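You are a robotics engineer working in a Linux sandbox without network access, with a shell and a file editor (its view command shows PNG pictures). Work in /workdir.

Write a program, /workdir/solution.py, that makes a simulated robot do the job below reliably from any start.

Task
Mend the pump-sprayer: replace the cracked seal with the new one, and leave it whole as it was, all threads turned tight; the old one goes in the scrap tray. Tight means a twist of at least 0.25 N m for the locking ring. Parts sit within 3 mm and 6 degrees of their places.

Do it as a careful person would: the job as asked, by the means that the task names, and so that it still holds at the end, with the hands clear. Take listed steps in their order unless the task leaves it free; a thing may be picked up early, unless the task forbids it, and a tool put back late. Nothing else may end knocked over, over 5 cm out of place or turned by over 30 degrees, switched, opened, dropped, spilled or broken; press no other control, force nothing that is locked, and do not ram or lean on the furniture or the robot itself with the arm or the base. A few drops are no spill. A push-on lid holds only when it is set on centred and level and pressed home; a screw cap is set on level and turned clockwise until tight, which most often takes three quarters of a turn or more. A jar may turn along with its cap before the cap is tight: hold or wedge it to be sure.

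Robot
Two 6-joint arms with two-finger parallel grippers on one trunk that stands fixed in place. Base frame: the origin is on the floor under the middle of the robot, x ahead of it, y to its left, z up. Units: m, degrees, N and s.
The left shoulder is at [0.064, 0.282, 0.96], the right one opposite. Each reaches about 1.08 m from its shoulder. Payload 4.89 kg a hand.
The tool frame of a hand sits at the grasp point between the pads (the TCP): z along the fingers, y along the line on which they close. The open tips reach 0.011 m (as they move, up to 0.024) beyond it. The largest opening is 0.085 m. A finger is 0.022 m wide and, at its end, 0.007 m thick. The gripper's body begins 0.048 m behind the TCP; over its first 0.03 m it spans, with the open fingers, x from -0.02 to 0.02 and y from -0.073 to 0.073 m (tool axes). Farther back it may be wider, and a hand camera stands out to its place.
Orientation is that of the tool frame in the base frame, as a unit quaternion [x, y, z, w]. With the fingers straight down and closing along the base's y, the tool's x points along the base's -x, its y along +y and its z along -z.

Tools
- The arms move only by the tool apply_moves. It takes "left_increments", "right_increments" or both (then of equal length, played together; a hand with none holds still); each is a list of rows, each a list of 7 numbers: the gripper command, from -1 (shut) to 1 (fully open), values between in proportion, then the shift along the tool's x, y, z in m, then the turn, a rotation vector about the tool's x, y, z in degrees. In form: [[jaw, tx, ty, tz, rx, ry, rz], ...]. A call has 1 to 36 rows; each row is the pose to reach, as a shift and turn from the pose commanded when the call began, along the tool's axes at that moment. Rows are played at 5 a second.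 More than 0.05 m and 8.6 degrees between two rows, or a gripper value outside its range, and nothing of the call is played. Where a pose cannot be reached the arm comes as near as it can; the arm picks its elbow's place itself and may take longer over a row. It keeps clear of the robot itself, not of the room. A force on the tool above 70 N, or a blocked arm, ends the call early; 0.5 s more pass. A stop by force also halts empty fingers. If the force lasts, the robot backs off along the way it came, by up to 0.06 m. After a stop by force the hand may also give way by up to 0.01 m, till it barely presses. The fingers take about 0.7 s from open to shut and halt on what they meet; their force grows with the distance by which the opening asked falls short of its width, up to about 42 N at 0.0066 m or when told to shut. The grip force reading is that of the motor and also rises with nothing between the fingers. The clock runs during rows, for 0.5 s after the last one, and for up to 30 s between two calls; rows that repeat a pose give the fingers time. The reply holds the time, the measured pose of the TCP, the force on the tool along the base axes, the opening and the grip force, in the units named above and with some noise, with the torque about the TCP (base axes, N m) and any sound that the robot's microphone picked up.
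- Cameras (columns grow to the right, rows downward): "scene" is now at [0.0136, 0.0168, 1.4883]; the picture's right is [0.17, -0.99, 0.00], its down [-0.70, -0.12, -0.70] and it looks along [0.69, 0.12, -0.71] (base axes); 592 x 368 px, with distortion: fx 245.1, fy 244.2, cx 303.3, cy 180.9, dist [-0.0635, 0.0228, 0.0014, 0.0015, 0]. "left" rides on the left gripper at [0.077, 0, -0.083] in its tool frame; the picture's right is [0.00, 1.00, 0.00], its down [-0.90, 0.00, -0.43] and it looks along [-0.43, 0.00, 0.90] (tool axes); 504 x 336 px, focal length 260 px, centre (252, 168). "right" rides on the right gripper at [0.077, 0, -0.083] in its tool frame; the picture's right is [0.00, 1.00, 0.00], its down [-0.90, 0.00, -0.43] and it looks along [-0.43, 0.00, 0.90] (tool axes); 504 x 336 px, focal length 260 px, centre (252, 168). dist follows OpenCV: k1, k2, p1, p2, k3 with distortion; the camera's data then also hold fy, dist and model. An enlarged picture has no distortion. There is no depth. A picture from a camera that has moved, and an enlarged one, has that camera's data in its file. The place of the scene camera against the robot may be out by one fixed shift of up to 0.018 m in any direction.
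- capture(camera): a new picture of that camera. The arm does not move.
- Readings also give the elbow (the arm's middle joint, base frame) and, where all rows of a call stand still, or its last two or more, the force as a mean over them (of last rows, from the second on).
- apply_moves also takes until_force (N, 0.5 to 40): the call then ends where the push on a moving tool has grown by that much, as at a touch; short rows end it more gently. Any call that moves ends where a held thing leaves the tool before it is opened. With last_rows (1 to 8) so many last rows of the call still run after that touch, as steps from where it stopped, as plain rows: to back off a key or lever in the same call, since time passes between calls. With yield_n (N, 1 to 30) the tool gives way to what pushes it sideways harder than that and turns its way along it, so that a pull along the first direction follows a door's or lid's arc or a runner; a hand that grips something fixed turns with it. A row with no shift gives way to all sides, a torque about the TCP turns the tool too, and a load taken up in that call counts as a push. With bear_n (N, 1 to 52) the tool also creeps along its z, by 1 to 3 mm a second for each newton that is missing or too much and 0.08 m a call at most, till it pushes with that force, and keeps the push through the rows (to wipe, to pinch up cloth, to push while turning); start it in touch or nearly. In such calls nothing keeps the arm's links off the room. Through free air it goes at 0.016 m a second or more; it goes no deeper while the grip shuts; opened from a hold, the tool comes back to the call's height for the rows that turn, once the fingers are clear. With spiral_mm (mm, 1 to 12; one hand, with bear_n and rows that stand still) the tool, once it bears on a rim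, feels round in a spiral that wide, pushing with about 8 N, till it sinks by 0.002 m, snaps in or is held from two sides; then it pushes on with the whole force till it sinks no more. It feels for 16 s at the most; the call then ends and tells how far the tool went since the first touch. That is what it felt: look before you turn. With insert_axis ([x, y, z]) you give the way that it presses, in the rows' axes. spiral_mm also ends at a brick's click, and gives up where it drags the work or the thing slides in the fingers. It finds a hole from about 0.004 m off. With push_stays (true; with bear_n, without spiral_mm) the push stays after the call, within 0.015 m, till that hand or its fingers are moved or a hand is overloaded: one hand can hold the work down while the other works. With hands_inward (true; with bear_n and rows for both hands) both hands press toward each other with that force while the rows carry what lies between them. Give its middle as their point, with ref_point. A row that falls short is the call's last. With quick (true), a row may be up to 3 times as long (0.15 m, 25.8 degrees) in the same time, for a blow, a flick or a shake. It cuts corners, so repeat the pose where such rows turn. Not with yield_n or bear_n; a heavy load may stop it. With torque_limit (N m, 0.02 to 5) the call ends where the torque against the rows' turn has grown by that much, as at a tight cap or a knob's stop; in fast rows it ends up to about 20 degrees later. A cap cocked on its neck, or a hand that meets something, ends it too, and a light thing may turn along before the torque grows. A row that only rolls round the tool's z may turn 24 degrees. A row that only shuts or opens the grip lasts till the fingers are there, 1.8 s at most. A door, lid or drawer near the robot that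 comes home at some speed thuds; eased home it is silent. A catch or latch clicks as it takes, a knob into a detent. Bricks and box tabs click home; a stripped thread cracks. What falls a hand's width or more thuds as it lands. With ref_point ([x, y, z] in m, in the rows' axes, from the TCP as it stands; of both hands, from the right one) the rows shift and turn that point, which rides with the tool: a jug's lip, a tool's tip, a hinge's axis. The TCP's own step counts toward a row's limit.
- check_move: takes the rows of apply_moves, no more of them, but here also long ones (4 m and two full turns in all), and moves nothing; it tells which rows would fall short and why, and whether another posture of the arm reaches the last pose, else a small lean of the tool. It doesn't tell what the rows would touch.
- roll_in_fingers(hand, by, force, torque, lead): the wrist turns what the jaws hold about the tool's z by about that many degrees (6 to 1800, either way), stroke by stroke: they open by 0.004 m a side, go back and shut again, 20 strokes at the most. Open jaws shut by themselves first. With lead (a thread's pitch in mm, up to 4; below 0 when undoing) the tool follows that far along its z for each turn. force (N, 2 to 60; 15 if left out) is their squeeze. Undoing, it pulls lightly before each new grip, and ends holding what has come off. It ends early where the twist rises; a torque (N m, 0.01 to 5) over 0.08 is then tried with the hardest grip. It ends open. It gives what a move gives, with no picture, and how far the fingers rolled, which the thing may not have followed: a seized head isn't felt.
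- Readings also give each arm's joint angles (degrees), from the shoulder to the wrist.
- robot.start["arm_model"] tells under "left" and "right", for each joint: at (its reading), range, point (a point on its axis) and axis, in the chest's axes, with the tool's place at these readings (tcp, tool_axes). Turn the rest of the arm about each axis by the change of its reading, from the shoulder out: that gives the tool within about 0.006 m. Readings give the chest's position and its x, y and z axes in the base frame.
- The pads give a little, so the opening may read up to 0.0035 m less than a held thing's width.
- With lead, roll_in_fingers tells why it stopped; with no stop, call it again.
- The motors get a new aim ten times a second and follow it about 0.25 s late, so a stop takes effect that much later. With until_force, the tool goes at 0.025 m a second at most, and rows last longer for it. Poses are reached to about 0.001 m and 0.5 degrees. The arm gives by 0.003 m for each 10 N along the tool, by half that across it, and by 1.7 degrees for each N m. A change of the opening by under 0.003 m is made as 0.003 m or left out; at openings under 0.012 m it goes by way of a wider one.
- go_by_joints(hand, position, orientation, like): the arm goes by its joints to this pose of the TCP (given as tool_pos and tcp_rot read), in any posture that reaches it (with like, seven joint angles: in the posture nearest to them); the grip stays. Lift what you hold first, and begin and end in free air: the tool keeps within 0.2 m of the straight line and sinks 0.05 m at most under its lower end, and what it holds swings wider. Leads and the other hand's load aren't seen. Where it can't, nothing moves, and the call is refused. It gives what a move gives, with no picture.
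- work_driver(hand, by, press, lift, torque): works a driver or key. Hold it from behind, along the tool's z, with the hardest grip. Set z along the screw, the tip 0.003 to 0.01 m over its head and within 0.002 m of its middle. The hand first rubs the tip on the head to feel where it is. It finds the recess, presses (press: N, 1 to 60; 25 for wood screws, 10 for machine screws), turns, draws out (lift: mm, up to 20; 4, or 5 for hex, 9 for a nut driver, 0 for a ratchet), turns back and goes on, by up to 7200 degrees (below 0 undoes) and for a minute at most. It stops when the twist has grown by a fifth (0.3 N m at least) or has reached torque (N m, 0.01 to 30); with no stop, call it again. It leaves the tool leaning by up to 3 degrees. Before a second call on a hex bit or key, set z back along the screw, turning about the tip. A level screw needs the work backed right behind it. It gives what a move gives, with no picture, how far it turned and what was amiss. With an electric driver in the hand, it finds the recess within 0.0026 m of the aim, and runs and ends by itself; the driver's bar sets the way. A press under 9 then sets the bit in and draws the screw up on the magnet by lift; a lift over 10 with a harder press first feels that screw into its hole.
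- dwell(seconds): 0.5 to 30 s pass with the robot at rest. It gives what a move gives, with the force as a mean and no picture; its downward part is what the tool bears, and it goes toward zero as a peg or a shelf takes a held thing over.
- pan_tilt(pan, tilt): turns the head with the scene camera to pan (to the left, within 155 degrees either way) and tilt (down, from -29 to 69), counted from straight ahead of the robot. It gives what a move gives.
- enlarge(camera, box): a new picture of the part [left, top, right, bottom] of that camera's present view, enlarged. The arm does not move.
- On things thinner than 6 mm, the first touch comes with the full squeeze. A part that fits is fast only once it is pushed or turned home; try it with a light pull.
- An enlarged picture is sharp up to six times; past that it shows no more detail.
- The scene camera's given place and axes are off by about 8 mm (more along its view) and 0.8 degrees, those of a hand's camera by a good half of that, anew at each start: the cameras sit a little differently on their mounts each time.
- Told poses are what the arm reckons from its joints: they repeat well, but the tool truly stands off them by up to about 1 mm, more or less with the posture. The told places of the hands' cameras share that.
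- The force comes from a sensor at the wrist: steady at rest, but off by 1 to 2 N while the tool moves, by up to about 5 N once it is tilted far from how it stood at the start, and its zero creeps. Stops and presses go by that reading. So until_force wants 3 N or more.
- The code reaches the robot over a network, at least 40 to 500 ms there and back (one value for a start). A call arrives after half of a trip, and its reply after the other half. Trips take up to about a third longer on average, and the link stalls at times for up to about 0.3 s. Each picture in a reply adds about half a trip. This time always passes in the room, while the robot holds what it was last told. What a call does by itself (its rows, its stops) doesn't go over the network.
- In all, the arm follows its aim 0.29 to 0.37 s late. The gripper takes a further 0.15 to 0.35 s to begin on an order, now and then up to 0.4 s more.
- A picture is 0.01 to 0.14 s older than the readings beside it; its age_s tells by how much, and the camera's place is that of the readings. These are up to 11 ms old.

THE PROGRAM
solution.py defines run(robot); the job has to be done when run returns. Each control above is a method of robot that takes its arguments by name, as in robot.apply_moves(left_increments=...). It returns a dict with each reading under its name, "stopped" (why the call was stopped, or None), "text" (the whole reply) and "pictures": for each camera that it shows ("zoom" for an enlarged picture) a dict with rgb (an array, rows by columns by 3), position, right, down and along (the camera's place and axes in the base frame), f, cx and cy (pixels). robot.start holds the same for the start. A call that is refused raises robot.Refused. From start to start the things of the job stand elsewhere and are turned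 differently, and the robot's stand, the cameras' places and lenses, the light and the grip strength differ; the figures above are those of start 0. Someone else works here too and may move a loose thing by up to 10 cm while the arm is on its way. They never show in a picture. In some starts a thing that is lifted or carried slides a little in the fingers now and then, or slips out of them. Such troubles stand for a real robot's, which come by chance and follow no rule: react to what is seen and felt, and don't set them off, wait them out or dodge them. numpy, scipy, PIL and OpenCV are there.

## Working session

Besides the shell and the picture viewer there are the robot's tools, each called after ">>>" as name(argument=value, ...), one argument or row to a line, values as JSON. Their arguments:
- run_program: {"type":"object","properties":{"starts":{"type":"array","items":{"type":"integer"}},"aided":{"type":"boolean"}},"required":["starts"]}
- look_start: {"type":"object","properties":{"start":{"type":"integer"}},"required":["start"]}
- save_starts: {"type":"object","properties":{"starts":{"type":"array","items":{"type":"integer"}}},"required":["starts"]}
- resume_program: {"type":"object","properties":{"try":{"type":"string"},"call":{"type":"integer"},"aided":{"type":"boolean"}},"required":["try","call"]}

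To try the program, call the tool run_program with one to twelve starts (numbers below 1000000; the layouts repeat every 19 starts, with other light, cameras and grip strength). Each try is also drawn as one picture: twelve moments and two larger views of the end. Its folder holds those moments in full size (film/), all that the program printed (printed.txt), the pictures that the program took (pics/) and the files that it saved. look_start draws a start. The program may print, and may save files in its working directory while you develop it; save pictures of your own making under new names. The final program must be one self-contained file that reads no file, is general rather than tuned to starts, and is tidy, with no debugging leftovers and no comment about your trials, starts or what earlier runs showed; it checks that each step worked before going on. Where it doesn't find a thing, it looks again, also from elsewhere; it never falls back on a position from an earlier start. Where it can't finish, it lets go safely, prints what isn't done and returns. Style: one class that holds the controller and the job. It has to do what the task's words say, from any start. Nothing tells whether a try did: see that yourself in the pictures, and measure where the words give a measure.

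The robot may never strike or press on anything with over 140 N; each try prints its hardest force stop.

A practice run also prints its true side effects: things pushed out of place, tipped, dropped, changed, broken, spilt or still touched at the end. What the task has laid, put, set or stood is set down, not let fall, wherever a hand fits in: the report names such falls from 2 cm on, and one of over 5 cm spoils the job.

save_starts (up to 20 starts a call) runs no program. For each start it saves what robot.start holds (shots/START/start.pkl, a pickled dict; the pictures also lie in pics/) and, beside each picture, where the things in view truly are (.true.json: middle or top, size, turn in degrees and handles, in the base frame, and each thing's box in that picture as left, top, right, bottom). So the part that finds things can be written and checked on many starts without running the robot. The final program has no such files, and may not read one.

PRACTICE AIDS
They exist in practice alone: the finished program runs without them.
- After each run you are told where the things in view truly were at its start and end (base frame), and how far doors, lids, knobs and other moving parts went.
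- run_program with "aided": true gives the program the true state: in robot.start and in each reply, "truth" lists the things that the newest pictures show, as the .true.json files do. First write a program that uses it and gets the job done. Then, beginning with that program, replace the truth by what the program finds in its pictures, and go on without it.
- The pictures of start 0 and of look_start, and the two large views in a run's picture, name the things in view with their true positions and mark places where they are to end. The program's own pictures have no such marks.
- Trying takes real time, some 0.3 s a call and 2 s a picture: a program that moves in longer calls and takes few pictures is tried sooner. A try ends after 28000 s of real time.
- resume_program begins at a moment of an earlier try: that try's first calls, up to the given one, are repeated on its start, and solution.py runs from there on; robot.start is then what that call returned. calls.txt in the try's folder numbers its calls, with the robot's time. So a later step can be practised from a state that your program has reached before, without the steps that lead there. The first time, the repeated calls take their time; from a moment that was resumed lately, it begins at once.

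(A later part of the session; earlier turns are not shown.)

```bash
cd /workdir && ls && wc -l src/*.py && diff -r tmp/src_061 src | wc -l && cat mk.sh
```

```text
dev.py
e1.py
e10.py
e2.py
e3.py
e4.py
e5.py
e6.py
e7.py
e8.py
e9.py
ed.py
final.py
lg.sh
lib.py
mk.sh
mkres.py
mock.py
pics
rect.py
runs
rv.py
sheet.py
shots
solution.py
src
start0
sv.py
t_cal.py
t_cal2.py
t_carve.py
t_col.py
t_crop.py
t_dbg.py
t_dim.py
t_fit.py
t_map.py
tmp
truths.py
vt.py
  187 src/a_head.py
   96 src/b_model.py
  184 src/c_vision.py
  232 src/d_survey.py
  190 src/e_motion.py
  738 src/f_job.py
 1627 total
265
#!/bin/bash
# mk.sh [dev [extra.py]] : build solution.py
cd /workdir; cat src/[a-z]_*.py > final.py
if [ "$1" = dev ]; then cat final.py dev.py $2 > solution.py; else cp final.py solution.py; fi
python3 -c "import ast;ast.parse(open('solution.py').read())"; wc -l final.py
```

```bash
cd /workdir && cat src/a_head.py src/b_model.py
```

```text
"""Mend a pump-sprayer: swap its cracked seal for the new one and put it together again.

The right hand moves the sprayer to where both arms can work and steadies it by its handle, the
left hand takes it apart and puts it together. Every thing is found by its colour in the hand
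cameras and measured by fitting its edges just before it is touched.

A frame is a 4 x 4 matrix. A hand's pose is (x, y, z, azimuth, tilt, roll): the fingers point down
with the camera's side toward the azimuth, then lean about the closing line and across it.
"""
import itertools
from collections import namedtuple

import cv2
import numpy as np
from scipy import ndimage
from scipy.optimize import least_squares
from scipy.spatial import cKDTree
from scipy.spatial.transform import Rotation

UP = np.array([0.0, 0.0, 1.0])
HANDS = ('left', 'right')
OTHER = {'left': 'right', 'right': 'left'}
POSE_UNITS = np.array([1000, 1000, 1000, 1, 1, 1])   # turns a pose into mm and degrees

# Least and greatest hue, saturation and value, after white balance.
COLOURS = {
    'yellow': ((40, 0.5, 0.12), (70, 1, 9)),
    'green': ((105, 0.35, 0.06), (165, 1, 9)),
    'blue': ((200, 0.48, 0.08), (240, 1, 9)),
    'red': ((-12, 0.45, 0.10), (13, 1, 9)),
    'orange': ((12, 0.65, 0.25), (34, 1, 9)),
    'tan': ((21, 0.31, 0.13), (39, 0.9, 9)),
    'white': ((-60, 0, 0.22), (300, 0.26, 9)),
    'grey': ((-60, 0, 0.07), (300, 0.2, 0.9)),
}

# Half sections of the turned parts: colour and (radius, height) corners in mm, anticlockwise.
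SEAL = [(14.5, 0), (16.5, 0), (17.5, 2), (17.5, 6), (22.5, 6), (22.5, 14), (14.5, 14)]
SECTIONS = {
    'tank': [('white', [(0, 0), (52, 0), (55, 4), (55, 101), (53, 109), (48, 117), (38, 126),
                        (23.5, 132), (23.5, 150), (18, 150), (18, 130), (0, 130)])],
    'old seal': [('tan', SEAL)],
    'new seal': [('blue', SEAL)],
    'barrel': [('grey', [(0, 0), (11, 0), (13.4, 8), (13.4, 84), (21.5, 84), (21.5, 88), (13.4, 88),
                         (13.4, 104), (10, 104), (10, 30), (0, 30)])],
    'ring': [('green', [(24.5, 0), (28.5, 0), (28.5, 26), (27.7, 30), (14.5, 30), (14.5, 26),
                        (24.5, 26)])],
    'plunger': [('yellow', [(0, 0), (6.5, 0), (9.6, 5), (9.6, 10), (0, 10)]),
                ('white', [(0, 10), (5, 10), (5, 54), (0, 54)]),
                ('yellow', [(0, 54), (6.5, 54), (9.6, 59), (9.6, 68), (13.3, 68), (13.3, 72), (11, 80),
                            (17, 81), (21, 84), (21, 94), (17.5, 98), (0, 98)])],
}
# The tank's handle, nozzle and trigger: colour, radius and the (x, height) of both ends in mm.
TUBES = [('green', 9, (104, 32), (104, 92)), ('green', 9, (60, 104), (94, 104)),
         ('green', 9, (60, 20), (94, 20)), ('green', 6, (-58, 109), (-86, 118)),
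         ('yellow', 7, (-92, 120), (-106, 125)), ('orange', 5, (69, 117), (84, 117))]
BOXES = {'block': ('tan', (0.110, 0.048, 0.050)), 'tray': ('red', (0.100, 0.085, 0.025))}
# The block's holes: place along its length and radius.
HOLES = {'plunger': (-0.028, 0.01125), 'barrel': (0.028, 0.015)}
# Height of each part's lower end over the tank's foot when the sprayer is whole.
SEATS = {'old seal': 0.144, 'new seal': 0.144, 'barrel': 0.074, 'ring': 0.136, 'plunger': 0.110}
# How far above its seat a part is let go, to be screwed or pressed the rest of the way.
PROUD = {'ring': 0.007, 'new seal': 0.003}
# The places that are made for each part.
SITES = {'old seal': ('tank', 'tray'), 'new seal': ('tank',), 'barrel': ('tank', 'block'), 'ring': ('tank',),
         'plunger': ('tank', 'block')}
# Where a part is gripped: height on it, how far beyond the TCP that lies, how far the TCP is from its
# axis, the openings to come with and to squeeze with, and its width then. The old seal stands too little
# out of the neck for a safe grip across it, so it is taken by its wall.
Grip = namedtuple('Grip', 'height depth aside opening squeeze width')
GRIPS = {
    'plunger': Grip(0.089, 0.007, 0.0, 0.062, 0.0, 0.042),
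    'ring': Grip(0.015, 0.009, 0.0, 0.076, 0.0, 0.056),
    'barrel': Grip(0.096, 0.018, 0.0, 0.046, 0.0, 0.027),
    'old seal': Grip(0.010, 0.0185, 0.016, 0.026, 0.0105, 0.013),
    'new seal': Grip(0.010, 0.016, 0.0, 0.062, 0.030, 0.032),
    'tank': Grip(0.155, 0.016, 0.0, 0.078, 0.0, 0.056),
    'neck': Grip(0.143, 0.014, 0.0, 0.070, 0.0, 0.047),
}
FALLEN_GRIPS = {
    'plunger': Grip(0.089, 0.016, 0.0, 0.062, 0.0, 0.042),
    'ring': Grip(0.015, 0.014, 0.0, 0.076, 0.0, 0.056),
    'barrel': Grip(0.086, 0.016, 0.0, 0.062, 0.0, 0.043),
    'old seal': Grip(0.0055, 0.0185, 0.016, 0.026, 0.0105, 0.013),
    'new seal': Grip(0.014, 0.017, 0.0, 0.062, 0.030, 0.032),
}
# By how many degrees a part's axis leans when the part lies on its side.
LYING = {'plunger': 82, 'barrel': 84, 'ring': 90, 'new seal': 90}
HANDLE_GRIP = (0.104, 0.0, 0.078, 0.0, 55.0, 0.0)   # hand pose in the tank's frame
# How far off a thing may be when it is measured closely: three shifts in m, three turns in degrees.
CLOSE_UP = {'tank': (0.003, 0.003, 0.001, 0, 0, 0), 'block': (0.003, 0.003, 0.001, 0, 0, 2),
            'tray': (0.003, 0.003, 0.001, 0, 0, 2)}
KNOB = 0.202          # height of the plunger's knob on the whole sprayer, m
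PITCH = 0.004         # of the ring's thread, m a turn
THREAD = 0.008        # its length, m
TIGHT = 0.45          # twist that the ring is tightened to, N m
CARRY = 0.022         # how high the sprayer is carried, m

ARM_BASES = {'left': np.array([0.06, 0.42, 0.96]), 'right': np.array([0.06, -0.42, 0.96])}
REACH = 0.80          # from an arm's base to its first wrist joint, m
CELL = 0.0025         # of the map of the counter, m
EDGE_STEP = 0.2       # in the search across an edge, mm


def heading(azimuth):
    """Level unit vector toward an azimuth in degrees."""
    return np.array([np.cos(np.radians(azimuth)), np.sin(np.radians(azimuth)), 0.0])


def bearing(vector):
    """Azimuth of a vector in degrees."""
    return np.degrees(np.arctan2(vector[..., 1], vector[..., 0]))


def wrap(angle):
    return (angle + 180) % 360 - 180


def upward(height):
    """The change of a hand's pose that raises it."""
    return np.array([0, 0, height, 0, 0, 0])


def frame(position, turn=(0, 0, 0)):
    """Frames from positions and rotation vectors in degrees."""
    position = np.asarray(position, float)
    result = np.zeros(position.shape[:-1] + (4, 4))
    result[..., :3, :3] = Rotation.from_rotvec(turn, degrees=True).as_matrix()
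    result[..., :3, 3] = position
    result[..., 3, 3] = 1
    return result


def tool_frame(pose):
    """Frames of the tool at hand poses."""
    pose = np.asarray(pose, float)
    result = frame(pose[..., :3])
    turns = Rotation.from_euler('ZYX', pose[..., 3:].reshape(-1, 3) + (0, 0, 180), degrees=True)
    result[..., :3, :3] = turns.as_matrix().reshape(pose.shape[:-1] + (3, 3))
    return result


def levelled(where):
    """A frame set upright, if it leans by no more than a measurement may be out."""
    return frame(where[:3, 3], UP * bearing(where[:3, 0])) if where[2, 2] > np.cos(np.radians(2.5)) else where


def apply(frames, points):
    """Carry points out of one frame, or out of each of several."""
    return points @ np.swapaxes(frames[..., :3, :3], -1, -2) + frames[..., None, :3, 3]


def circle(radius, height, count):
    angle = (np.arange(count) + 0.5) * 2 * np.pi / count
    return np.column_stack([radius * np.cos(angle), radius * np.sin(angle), np.full(count, height)])


def line(start, end, spacing):
    count = int(np.linalg.norm(np.subtract(end, start)) / spacing) + 2
    return np.linspace(start, end, count)


class SprayerMender:
    """Drives the robot, keeps a model of what is on the counter, and does the job."""

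    def __init__(self, robot):
        self.robot = robot
        self.readings = robot.start
        self.openings = {hand: self.read(hand, 'gripper_width') for hand in HANDS}   # as they are asked for
        self.widths = dict(self.openings)                     # as they came to be at the last grip
        self.mounts = {hand: np.eye(4) for hand in HANDS}     # true camera in the told camera's frame
        pictures = robot.start['pictures'].items()
        self.gains = {camera: self.white_balance(picture) for camera, picture in pictures}
        self.lenses = {camera: {'f': picture['f'], 'centre': (picture['cx'], picture['cy']),
                                'size': np.array(picture['rgb'].shape[1::-1])} for camera, picture in pictures}
        self.brackets = {}                                    # told camera in the tool's frame
        self.shapes = {name: self.turned_shape(name) for name in SECTIONS}
        self.shapes.update({name: self.box_shape(name) for name in BOXES})
        self.places = {}                                      # thing: (what it rides on, frame on that)
        self.steadying = False                                # whether the right hand holds the handle
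        self.stand = np.eye(4)                                # where the tank was put to be worked on
        self.counter = 0.0                                    # height of the counter
        x, y = np.meshgrid(np.arange(0.1, 1.2, CELL), np.arange(-0.7, 0.7, CELL), indexing='ij')
        self.cells = np.dstack([x, y, np.zeros_like(x)])
        self.room = np.zeros_like(x)                          # distance of each cell from the counter's end
        self.fixtures = np.zeros((0, 3))                      # points on whatever stands beyond it

    # ------------------------------------------------------------------ models of the things

    @staticmethod
    def turned_shape(name):
        """Surface points, sharp rims, side walls and the filled section of a turned part."""
        shape = {'skin': [], 'rims': [], 'walls': [], 'tubes': [], 'section': np.zeros((640, 240), np.uint8)}
        for colour, corners in SECTIONS[name]:
            cv2.fillPoly(shape['section'], [np.int32(np.array(corners) * 4)], 1)
            corners = np.array(corners) / 1000
            for before, here, after in zip(np.roll(corners, 1, 0), corners, np.roll(corners, -1, 0)):
                normals = [np.array([d[1], -d[0]]) / np.hypot(*d) for d in (here - before, after - here)]
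                if here[0] > 0 and np.linalg.det(normals) > 0.4:
                    out = (normals[0] + normals[1]) * 0.0005
                    shape['rims'].append((colour, circle(*here, 48), circle(*here + out, 48),
                                          np.cross(UP, circle(1, 0, 48))))
                if normals[1][0] > 0.5 and np.hypot(*(after - here)) > 0.003:
                    shape['walls'].append((colour, line(here, after, 0.0015)[1:-1], normals[1]))
                for radius, height in line(here, after, 0.005)[:-1] if normals[1][0] > -0.5 else []:
                    shape['skin'].append((colour, circle(radius, height, int(radius * 1200) + 1)))
        for colour, radius, start, end in TUBES if name == 'tank' else []:
            start, end = (np.array([x, 0, height]) / 1000 for x, height in (start, end))
            ball = np.vstack([np.eye(3), -np.eye(3)]) * radius / 1000
            shape['skin'] += [(colour, centre + ball) for centre in line(start, end, 0.006)]
            if colour == 'green':
                shape['tubes'].append((colour, radius / 1000, start, end))
        return shape

    @staticmethod
    def box_shape(name):
        """Surface points and sharp rims of the block or the tray."""
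        colour, (length, width, height) = BOXES[name]
        corners = np.array([(1, 1, 0), (-1, 1, 0), (-1, -1, 0), (1, -1, 0)]) * (length, width, 0) / 2
        shape = {'skin': [], 'rims': [], 'walls': [], 'tubes': []}
        for start, end in zip(corners, np.roll(corners, -1, 0)):
            side = line(start, end, 0.005)[1:-1]
            shape['skin'] += [(colour, side + UP * level) for level in line(0, height, 0.012)]
            for inset in (0, 0.003) if name == 'tray' else (0,):
                top = side[1:-1] * (1 - 2 * inset / np.array([length, width, 1])) + UP * height
                shape['rims'].append((colour, top, top + UP * 0.001, np.tile(end - start, (len(top), 1))))
        for x, radius in HOLES.values() if name == 'block' else []:
            rim = circle(radius, height, 48) + (x, 0, 0)
            shape['rims'].append((colour, rim, rim + UP * 0.001, np.cross(UP, circle(1, 0, 48))))
            shape['skin'] += [(tint, circle(radius + margin, height, 24) + (x, 0, 0))
                              for tint, margin in ((colour, 0.002), ('dark', -0.002))]
        return shape

    def resting(self, name, lean):
        """Frame of a thing that rests on the origin with its top leaning toward x by so many degrees."""
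        points = np.vstack([patch for _, patch in self.shapes[name]['skin']])
        turn = frame((0, 0, 0), (0, lean, 0))
        return frame((-turn[0, 2] * points[:, 2].max() / 2, 0, -apply(turn, points)[:, 2].min())) @ turn

    def fallen(self, name):
        """Whether a part is far from upright, where it rests or in the hand."""
        parent, offset = self.places[name]
        return (-offset[2, 2] if parent in HANDS else offset[2, 2]) < np.cos(np.radians(27))

    def where(self, name):
        """Frame of a thing or a hand in the base frame."""
        if name in HANDS:
            return tool_frame(self.pose(name))
        parent, offset = self.places[name]
        return offset if parent is None else self.where(parent) @ offset

    def attach(self, name, parent, where=None):
        """Note that a thing rides on another one or a hand, or with no parent stands by itself."""
        where = self.where(name) if where is None else where
        self.places[name] = (parent, where if parent is None else np.linalg.inv(self.where(parent)) @ where)

    def group(self, name):
        """A thing and all that rides on it."""
        riders = [other for other, (parent, _) in self.places.items() if parent == name]
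        return [name] + [member for other in riders for member in self.group(other)]

    def skin(self, names):
        """Surface points of things in the base frame, and the colour of each."""
        points, colours = [np.zeros((0, 3))], []
        for name in names:
            where = self.where(name)
            for colour, patch in self.shapes[name]['skin']:
                points.append(apply(where, patch))
                colours += [colour] * len(patch)
        return np.vstack(points), np.array(colours)

    def inside(self, name, points):
        """Which points lie in a thing's solid body."""
        local = apply(np.linalg.inv(self.where(name)), points)
        if name in BOXES:
            size = np.array(BOXES[name][1])
            return (name == 'block') & (np.abs(local - UP * size / 2) < size / 2).all(-1)
        section = self.shapes[name]['section']
        row = np.rint(local[..., 2] * 4000).astype(int)
        column = np.rint(np.hypot(local[..., 0], local[..., 1]) * 4000).astype(int)
        near = (row >= 0) & (row < section.shape[0]) & (column < section.shape[1])
        return near & (section[row * near, column * near] > 0)
```

```bash
cd /workdir && cat src/c_vision.py src/d_survey.py
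```

```text
    # ------------------------------------------------------------------ pictures

    @staticmethod
    def white_balance(picture):
        """Gains that make the palest of a picture's bright parts neutral."""
        pixels = cv2.blur(picture['rgb'].astype(np.float32) / 255, (5, 5)).reshape(-1, 3)
        pixels = pixels[pixels.max(1) < 0.95]
        pixels = pixels[pixels.max(1) >= np.percentile(pixels.max(1), 70)]
        paleness = pixels.min(1) / pixels.max(1)
        white = np.median(pixels[paleness >= np.percentile(paleness, 70)], axis=0)
        return white.mean() / white

    def colour_masks(self, camera, picture):
        """A picture, balanced and smoothed, and where it shows each of the known colours."""
        rgb = cv2.GaussianBlur(picture['rgb'].astype(np.float32) / 255 * self.gains[camera], (0, 0), 0.8)
        hsv = cv2.cvtColor(rgb, cv2.COLOR_RGB2HSV)
        hsv[..., 0] = (hsv[..., 0] + 60) % 360 - 60
        masks = {name: ((hsv >= low) & (hsv <= high)).all(-1) for name, (low, high) in COLOURS.items()}
        grey, window = np.sqrt(rgb).mean(2), (max(3, int(picture['f'] / 80)),) * 2
        masks['plain white'] = masks['white'] & (cv2.blur(grey ** 2, window) - cv2.blur(grey, window) ** 2 < 0.02 ** 2)
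        masks['dark'] = hsv[..., 2] < 0.6 * ndimage.maximum_filter(hsv[..., 2], int(picture['f'] / 12))
        return rgb, masks

    def develop(self, hand, picture):
        """A hand camera's picture with its calibrated place, its colour masks and the hand's state."""
        left, _, right = np.linalg.svd(np.column_stack([picture[k] for k in ('right', 'down', 'along')]))
        told = frame(picture['position'])
        told[:3, :3] = left @ right
        rgb, masks = self.colour_masks(hand, picture)
        self.brackets[hand] = np.linalg.inv(self.where(hand)) @ told
        return {'hand': hand, 'told': told, 'f': picture['f'], 'centre': (picture['cx'], picture['cy']),
                'image': np.sqrt(rgb), 'masks': masks, 'raw': picture['rgb'],
                'tool': self.where(hand), 'opening': self.read(hand, 'gripper_width')}

    def camera(self, view):
        """Calibrated frame of the camera that took a view."""
        return view['told'] @ self.mounts[view['hand']]

    def project(self, view, points):
        """Pixel coordinates (array indices) of points; far outside the picture when behind it."""
        local = apply(np.linalg.inv(self.camera(view)), points)
        return local[..., :2] / np.maximum(local[..., 2:], 1e-4) * view['f'] + view['centre'] - 0.5

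    @staticmethod
    def sample(image, pixels):
        """Values of an image at pixel coordinates, not a number outside it."""
        flat = np.clip(pixels, -9, 9999).astype(np.float32).reshape(-1, 2)
        padded = np.resize(flat, (len(flat) // 1024 + 1, 1024, 2))
        values = cv2.remap(np.asarray(image, np.float32), padded, None, cv2.INTER_LINEAR, borderValue=(np.nan,) * 4)
        return values.reshape(-1, *image.shape[2:])[:len(flat)].reshape(pixels.shape[:-1] + image.shape[2:])

    def capture(self, hand):
        return self.develop(hand, self.robot.capture(camera=hand)['pictures'][hand])

    def enlarge(self, hand, points):
        """A view of the part of a hand camera's picture that holds these points."""
        size = self.lenses[hand]['size']
        pixels = self.project(dict(self.lenses[hand], hand=hand, told=self.where(hand) @ self.brackets[hand]), points)
        share = np.clip((np.ptp(pixels, axis=0) + 36) / size, 0.2, 1).max()
        if share > 0.85:
            return self.capture(hand)
        corner = np.clip((pixels.min(0) + pixels.max(0) - share * size) / 2, 0, size * (1 - share))
        box = [int(value) for value in (*corner, *corner + share * size)]
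        return self.develop(hand, self.robot.enlarge(camera=hand, box=box)['pictures']['zoom'])

    def silhouette(self, view, bodies):
        """The pixels of a view that these bodies cover; each is the hull of some points."""
        covered = np.zeros(view['raw'].shape[:2], np.uint8)
        for points in bodies:
            cv2.fillConvexPoly(covered, cv2.convexHull(np.int32(self.project(view, points).clip(-3000, 3000))), 1)
        return covered > 0

    def hidden(self, eye, points, things, skip=0):
        """Which points these things hide from an eye, not counting the first `skip` mm of the way."""
        sight = (eye - points) / np.linalg.norm(eye - points, axis=1, keepdims=True)
        steps = np.r_[np.arange(skip, 20), np.arange(20, 110, 2), np.arange(110, 300, 8)] / 1000
        rays = points[:, None] + sight[:, None] * steps[:, None]
        return np.any([self.inside(name, rays).any(-1) for name in things], axis=0)

    def visible(self, view, points, skip=0):
        """Which points are in the picture and hidden neither by a known thing nor by the fingers."""
        pixels = self.project(view, points)
        framed = ((pixels > 2) & (pixels < np.array(view['raw'].shape[1::-1]) - 3)).all(-1)
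        eye = self.camera(view)[:3, 3]
        distance = np.linalg.norm(points - eye, axis=1, keepdims=True)
        shares = np.minimum(np.arange(0.05, 0.17, 0.002), distance - 0.002) / distance
        rays = eye + (points - eye)[:, None] * shares[..., None]
        x, y, z = np.moveaxis(apply(np.linalg.inv(view['tool']), rays), -1, 0)
        gap, back = np.abs(y) - view['opening'] / 2, self.fingertip(view['opening']) - z
        finger = ((np.abs(x) < 0.012) & (back > -0.001) & (back < 0.08)
                  & (gap > 0) & (gap < 0.011 + 0.5 * np.maximum(back - 0.02, 0)))
        return framed & ~finger.any(-1) & ~self.hidden(eye, points, self.places, skip)

    def outline(self, view, names):
        """Points on the edges of things that a view should show, their directions and colours."""
        edges = []
        for name in names:
            where, shape = self.where(name), self.shapes[name]
            eye = apply(np.linalg.inv(where), self.camera(view)[None, :3, 3])[0]
            pieces = list(shape['rims'])
            for (colour, wall, normal), side in itertools.product(shape['walls'], (-1, 1)):
                cosine = (wall[0, 0] - normal[1] * (eye[2] - wall[0, 1]) / normal[0]) / np.hypot(*eye[:2])
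                if abs(cosine) < 0.98:
                    plane = np.array([heading(bearing(eye) + side * np.degrees(np.arccos(cosine))), UP])
                    pieces.append((colour, wall @ plane, (wall + normal * 0.0007) @ plane,
                                   np.tile((-normal[1], normal[0]) @ plane, (len(wall), 1))))
            for colour, radius, start, end in shape['tubes']:
                across = np.cross(end - start, eye - start)
                core = line(start, end, 0.002)
                for out in np.outer((-1, 1), across / np.linalg.norm(across)):
                    pieces.append((colour, core + out * radius, core, np.tile(end - start, (len(core), 1))))
            edges += [(apply(where, on), apply(where, off), along @ where[:3, :3].T, [colour] * len(on))
                      for colour, on, off, along in pieces]
        on, off, along, colours = (np.concatenate(column) for column in zip(*edges))
        seen = self.visible(view, off)
        return on[seen], along[seen] / np.linalg.norm(along[seen], axis=1, keepdims=True), colours[seen]

    def edge_evidence(self, view, names, pivot, reach):
        """For each expected edge point: how much the picture looks like that edge at each offset across
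        it, and how far a shift (m) or a tilt (degrees) of the pivot frame carries it. Offsets
        count in mm, or in steps of two pixels where those are longer."""
        points, along, colours = self.outline(view, names)
        pixels = self.project(view, points)
        tangent = self.project(view, points + along * 1e-4) - pixels
        tangent /= np.linalg.norm(tangent, axis=1, keepdims=True)
        distance = np.linalg.norm(points - self.camera(view)[:3, 3], axis=1, keepdims=True)
        scale = np.maximum(view['f'] / distance / 1000, 2)
        normal = tangent[:, ::-1] * (1, -1)
        motions = [np.tile(axis, (len(points), 1)) for axis in pivot[:3, :3].T]
        motions += [np.cross(axis, points - pivot[:3, 3]) * np.pi / 180 for axis in pivot[:3, :3].T]
        gain = np.column_stack([((self.project(view, points + motion * 1e-4) - pixels) * normal).sum(1)
                                for motion in motions]) * 1e4 / scale
        offsets = np.arange(-reach, reach + 0.01, EDGE_STEP)
        across = pixels[:, None] + (normal * scale)[:, None] * offsets[:, None]
        strips = [across[:, :, None] + (normal * side)[:, None, None]
                  + tangent[:, None, None] * np.array([-2, 0, 2])[:, None] for side in (-1, 1, -3, 3)]
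        near, far = (self.sample(view['image'], strip).mean(2) for strip in strips[:2])
        step = np.linalg.norm(near - far, axis=-1)
        coloured = np.zeros_like(step)
        for colour in set(colours):
            rows = colours == colour
            sides = [self.sample(view['masks'][colour], strip[rows]).mean(2) for strip in strips[2:]]
            coloured[rows] = np.maximum(*sides) ** 2
        evidence = np.nan_to_num(coloured * step ** 2 / (step ** 2 + 0.025 ** 2))
        peak = np.nan_to_num(step) * (evidence > 0.2)
        ridge = (peak >= ndimage.maximum_filter1d(peak, 5, axis=1)) * evidence
        return ridge, gain

    def fit(self, name, views, spread, pivot=None):
        """Move a thing's model till its edges lie on those in the views, starting within about `spread`
        (three shifts in m, three tilts in degrees) along the pivot's axes. Returns the share of the
        expected edges that were found."""
        names = self.group(name)
        spread = np.maximum(spread, 1e-6)
        moved = np.zeros(6)
        random = np.random.default_rng(0)
        for width in (1.0, 0.4, 0.15, 0.06, 0.03):
            about = self.where(name) if pivot is None else pivot
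            reach = 2 + round(2500 * spread[:3].max() * width)
            ridge, gain = (np.vstack(part) for part in
                           zip(*[self.edge_evidence(view, names, about, reach) for view in views]))
            if len(ridge) < 25:
                return 0.0
            blur = 0.25 + 0.5 * width
            offsets = np.arange(ridge.shape[1]) * EDGE_STEP - reach
            closeness = -0.5 * (np.arange(-12, 13) * EDGE_STEP / blur) ** 2
            response = np.exp(ndimage.grey_dilation(np.log(ridge + 1e-9), structure=closeness[None], mode='nearest'))
            best = np.zeros(6)
            for shrink in (1, 0.4, 0.15):
                trials = np.vstack([best, best + random.normal(size=(700, 6)) * spread * width * shrink])
                index = np.rint((trials @ gain.T + reach) / EDGE_STEP).clip(0, len(offsets) - 1).astype(int)
                support = response[np.arange(len(gain)), index].mean(1)
                best = trials[np.argmax(support - 0.004 * (((moved + trials) / spread) ** 2).sum(1))]
            for _ in range(4):
                weight = ridge * np.exp(-0.5 * ((offsets - (gain @ best)[:, None]) / blur) ** 2)
                found, weight = offsets[weight.argmax(1)], weight.max(1)
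                normal = gain.T * weight
                best = np.linalg.solve(normal @ gain + np.diag(spread ** -2.0), normal @ found - moved / spread ** 2)
            moved += best
            shift = about @ frame(best[:3], best[3:]) @ np.linalg.inv(about)
            self.attach(name, self.places[name][0], shift @ self.where(name))
        near = np.abs(offsets - (gain @ best)[:, None]) < 0.7
        return float(((ridge * near).max(1) > 0.3).mean())

    def agreement(self, views, frames, points, colours):
        """For each frame and each of a thing's points, how far the views show its colour there."""
        if len(frames) > 2000:
            return np.vstack([self.agreement(views, half, points, colours) for half in np.array_split(frames, 2)])
        carried = apply(frames, points)
        agreeing, seen = np.zeros(carried.shape[:2]), np.ones(carried.shape[:2])
        for view in views:
            pixels = self.project(view, carried)
            for colour in set(colours):
                values = self.sample(view['masks'][colour], pixels[:, colours == colour])
                agreeing[:, colours == colour] += np.nan_to_num(values)
                seen[:, colours == colour] += np.isfinite(values)
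        return agreeing / seen

    def excusing(self, view, name):
        """A view without what may hide a thing or pass for it: the fingers, their load, the tank, the block."""
        tip, half = self.fingertip(view['opening']), view['opening'] / 2
        finger = np.array([(x, half + y, z) for x in (-0.018, 0.018)
                           for y, z in ((0, tip), (0.012, tip), (-0.025, -0.06), (0.04, -0.05))])
        covers = [apply(view['tool'], finger * (1, side, 1)) for side in (-1, 1)]
        covers += [self.skin([part])[0] for part in self.held(view['hand']) if part != name]
        if name != 'tank':
            covers.append(apply(self.where('tank'), np.vstack([circle(0.055, h, 24) for h in (0, 0.11)])))
        if name == 'old seal':
            covers.append(self.skin(['block'])[0])
        covered = self.silhouette(view, covers)
        masks = {colour: np.where(covered & ~(mask & (colour == 'blue')), np.float16('nan'), mask)
                 for colour, mask in view['masks'].items()}
        return dict(view, masks=masks)

    def search(self, name, views, spots, lean):
        """Put a thing's model, leaning by so many degrees, on the one of these spots where its colours
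        best match the views. Returns that spot."""
        random = np.random.default_rng(0)
        views = [self.excusing(view, name) for view in views]
        rest = self.resting(name, lean)
        self.attach(name, None, rest)
        points, colours = self.skin(self.group(name))
        eyes = np.array([(0, 0.3, 0.6), (0, -0.3, 0.6)])
        outer = ~np.all([self.hidden(eye, points, self.group(name), skip=3) for eye in eyes], 0)
        weight = np.array([np.sum(outer & (colours == colour)) + 10.0 for colour in colours]) ** -0.7 * outer
        chosen = random.choice(len(points), 100, p=weight / weight.sum())
        points, colours = points[chosen], colours[chosen]
        halo = circle(np.hypot(*points[:, :2].T).max() + 0.03, 0, 12)
        points, colours = np.vstack([points, halo]), np.r_[colours, [self.shapes[name]['skin'][0][0]] * 12]
        votes = np.r_[np.full(100, 1 / 100), np.full(12, -0.5 / 12)]

        def frames(trials):
            return frame(np.column_stack([trials[:, :2], np.full(len(trials), self.counter)]),
                         trials[:, 2:] * UP)

        def best(trials, count):
            return trials[np.argsort(-self.agreement(views, frames(trials), points, colours) @ votes)[:count]]

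        def turned(places, yaws):
            return np.array([(*place[:2], yaw) for place in places for yaw in yaws])

        trials = best(turned(spots, range(0, 360, 30) if lean else range(0, 180, 45) if name in BOXES else (0,)), 30)
        trials = best(turned(trials, range(0, 360, 6)), 20)
        for step in (0.004, 0.002, 0.001):
            nearby = trials + random.normal(size=(60, len(trials), 3)) * step * (1, 1, 1000)
            nearby[::3] += (0, 0, 180)
            trials = best(np.vstack([trials, *nearby]), 20)
        self.attach(name, None, frames(trials[:1])[0] @ rest)
        return frames(trials[:1])[0, :3, 3]

    def orient(self, views):
        """Turn the tank's model till its handle and nozzle lie on those in the views; tell whether they do."""
        points, colours = zip(*[(point, colour) for colour, _, start, end in TUBES for point in
                                line((start[0], 0, start[1]), (end[0], 0, end[1]), 4) / 1000])
        frames = self.where('tank') @ frame(np.zeros((180, 3)), np.outer(np.arange(180) * 2, UP))
        points, colours = apply(frames, np.array(points)), np.array(colours)
        hits, seen = np.zeros(180), np.zeros(180)
        for view in views:
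            visible = self.visible(view, points.reshape(-1, 3)).reshape(180, -1)
            for colour in set(colours):
                values = self.sample(view['masks'][colour], self.project(view, points[:, colours == colour]))
                hits += (np.nan_to_num(values) * visible[:, colours == colour]).sum(1)
            seen += visible.sum(1)
        best = np.argmax(ndimage.gaussian_filter1d(hits - 0.4 * seen, 1.5, mode='wrap'))
        self.attach('tank', None, frames[best])
        return hits[best] > max(0.45 * seen[best], 12)

    def coloured_share(self, name, views, white='white'):
        """The share of a thing's visible points that have their colour within a millimetre in the views."""
        points, colours = self.skin(self.group(name))
        stride = min(3, len(points) // 300 + 1)
        points, colours = points[::stride], np.where(colours == 'white', white, colours)[::stride]
        values = []
        for view in views:
            seen = self.visible(view, points, skip=2)
            for colour in set(colours[seen]):
                around = points[seen & (colours == colour), None] + circle(0.001, 0, 4)
                values.extend(np.nan_to_num(self.sample(view['masks'][colour], self.project(view, around))).max(1))
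        return np.mean(values) if len(values) > 15 else 0.0

    def measure(self, name, views, spread=(0.003, 0.003, 0.001, 0, 0, 3), least=0.5):
        """Fit a thing's model to the views and tell whether the thing is really there. If it isn't, the
        model stays as it was. The empty block is also tried the other way round, a loose part upside down."""
        parent, offset = self.places[name]
        start, ways, outcomes = levelled(offset).copy(), [(np.eye(4), 0)], []
        if name in CLOSE_UP:
            start[2, 3] = self.counter
        if self.group(name) == ['block']:
            ways.append((frame((0, 0, 0), UP * 180), 0))
        if name in SITES and parent in (None, 'tray'):
            ways.append((frame((0, 0, 0), UP * 180) @ self.resting(name, 180), 0.08))
        for turn, handicap in ways:
            self.places[name] = (parent, start @ turn)
            outcomes.append((self.fit(name, views, spread) - handicap, self.places[name]))
        edges, self.places[name] = max(outcomes, key=lambda outcome: outcome[0])
        if (edges > least and self.coloured_share(name, views) > 0.55
                and (name != 'tank' or self.coloured_share(name, views, 'plain white') > 0.35)):
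            return True
        self.places[name] = (parent, offset)
        return False

    def measure_held(self, name, view):
        """Find how a part lies in the fingers, where it may have slid; tell whether that worked."""
        hand, offset = self.places[name]
        squash, across = np.eye(4), offset[1, :3]
        if name == 'new seal':
            squash[:3, :3] -= np.outer(across, across) * (1 - view['opening'] / 0.045)
        best, grip = (0.5, offset), frame(UP * GRIPS[name].depth)
        for slide, turn in ((0, 0), *itertools.product((-0.006, 0, 0.006), (-14, 0, 14))):
            self.places[name] = (hand, grip @ frame(UP * slide, (0, turn, 0)) @ np.linalg.inv(grip) @ offset @ squash)
            edges = self.fit(name, [view], (0.003, 0.0007, 0.003, 1, 5, 1), self.where(hand) @ grip)
            if edges > best[0] and self.coloured_share(name, [view]) > 0.5:
                best = (edges, self.places[name][1] @ np.linalg.inv(squash))
            if best[0] > 0.78:
                break
        self.places[name] = (hand, best[1])
        return best[0] > 0.5

    def detect(self, name, views, spots):
        """Search the views for a thing that stands or lies at one of these spots; tell whether it is there."""
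        before = self.places[name]
        spread = (0.003, 0.003, 0.001, 0, 0, 3) if name in CLOSE_UP else (0.003, 0.003, 0.003, 2, 2, 0)
        least = 0.5 if name in CLOSE_UP else 0.8 if name == 'old seal' else 0.62   # a counter may have tan flecks
        for lean in sorted({0, LYING.get(name, 0)}):
            untried = spots
            for _ in range(3):
                if len(untried) == 0:
                    break
                spot = self.search(name, views, untried, lean)
                if not lean:
                    self.fit(name, views, spread)
                    spot = self.search(name, views, self.where(name)[None, :3, 3], lean)
                if (name != 'tank' or self.orient(views)) and self.measure(name, views, spread, least):
                    return True
                untried = untried[np.linalg.norm(untried - spot, axis=1) > 0.04]
        self.places[name] = before
        return False

    # ------------------------------------------------------------------ calibration and the map

    def calibrate(self, hand, views, doubt):
        """Find a camera's true mount from the counter's pattern, as seen from several sides, and the
        counter's height, which may be off by `doubt`. False if the views have too little in common."""
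        features = []
        for view in views:
            grey = cv2.normalize(view['image'].mean(2), None, 0, 255, cv2.NORM_MINMAX).astype(np.uint8)
            marks, looks = cv2.SIFT_create(3000, contrastThreshold=0.015,
                                           enable_precise_upscale=True).detectAndCompute(grey, None)
            if len(marks) > 30:
                flat = (np.array([mark.pt for mark in marks]) + 0.5 - view['centre']) / view['f']
                features.append((view['told'], np.column_stack([flat, np.ones(len(flat))]), looks))
        pairs = []
        for (told_a, rays_a, looks_a), (told_b, rays_b, looks_b) in itertools.combinations(features, 2):
            index = np.array([(a.queryIdx, a.trainIdx) for a, b in cv2.BFMatcher().knnMatch(looks_a, looks_b, 2)
                              if a.distance < 0.8 * b.distance])
            if len(index) >= 20:
                a, b = rays_a[index[:, 0]], rays_b[index[:, 1]]
                flat = cv2.findHomography(a[:, :2], b[:, :2], cv2.RANSAC, 0.005)[1].ravel() > 0
                if flat.sum() >= 20:
                    pairs.append((told_a, a[flat], told_b, b[flat]))
        if len(pairs) < 4:
            return False

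        def on_counter(x, told, rays):
            camera = told @ frame(x[:3], x[3:6])
            rays = rays @ camera[:3, :3].T
            return camera[:2, 3] + rays[:, :2] * (self.counter + doubt * x[6] - camera[2, 3]) / rays[:, 2:]

        def misfit(x):
            gaps = [(on_counter(x, *pair[:2]) - on_counter(x, *pair[2:])).ravel() / 0.0007
                    * min(1, np.sqrt(60 / len(pair[1]))) for pair in pairs]
            return np.concatenate(gaps + [x[:3] / 0.005, x[3:6] / 0.6, x[6:]])

        result = least_squares(misfit, np.zeros(7), loss='soft_l1', x_scale=(0.001,) * 3 + (0.06,) * 4)
        if np.median(np.abs(result.fun)) > 1:
            return False
        self.mounts[hand] = frame(result.x[:3], result.x[3:6])
        self.counter += doubt * result.x[6]
        return True

    def bare_counter(self, views):
        """The map's cells where two views of one camera show the same pattern at the counter's height."""
        def local(image):
            return cv2.blur(image, (11, 11))

        patterns = []
        for view in views:
            grey = self.sample(view['image'].mean(2), self.project(view, self.cells + UP * self.counter))
            pattern = np.nan_to_num(grey - ndimage.uniform_filter(np.nan_to_num(grey), 7))
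            patterns.append(pattern * ndimage.binary_erosion(np.isfinite(grey), iterations=4))
        bare = np.zeros(self.room.shape, bool)
        for (view_a, a), (view_b, b) in itertools.combinations(zip(views, patterns), 2):
            if view_a['hand'] == view_b['hand']:
                alike = local(a * b) / np.sqrt((local(a * a) + 1e-4) * (local(b * b) + 1e-4))
                bare |= ndimage.binary_opening(alike > 0.55, iterations=6)
        labels = ndimage.label(bare)[0]
        largest = labels == np.argmax(np.bincount(labels.ravel(), minlength=2)[1:]) + 1
        return ndimage.binary_erosion(ndimage.binary_fill_holes(largest), iterations=5)

    def chart(self, bare):
        """Note how much room there is at each cell, and take whatever lies behind the counter's
        free part, such as a wall or a leaflet, to rise steeply from it."""
        things = cKDTree(self.skin(self.places)[0][:, :2])
        under = things.query(self.cells[..., :2], distance_upper_bound=0.02)[0] < 1
        free = ndimage.binary_fill_holes(ndimage.binary_closing(bare | under, iterations=8))
        self.room = ndimage.distance_transform_edt(free) * CELL
        beyond = ndimage.distance_transform_edt(~free) * CELL
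        behind = np.maximum.accumulate(free, axis=0) & ~free & (beyond < 0.25)
        heights = self.counter + np.minimum(2.5 * beyond, 0.28)
        self.fixtures = (self.cells + UP * heights[..., None])[::3, ::3][behind[::3, ::3]]

    def spots(self, room, near=None, within=1.0, every=4):
        """Places on the counter with that much room, within some distance of a point."""
        spots = self.cells[::every, ::every][self.room[::every, ::every] >= room] + UP * self.counter
        return spots if near is None else spots[np.linalg.norm((spots - near)[:, :2], axis=1) < within]
```

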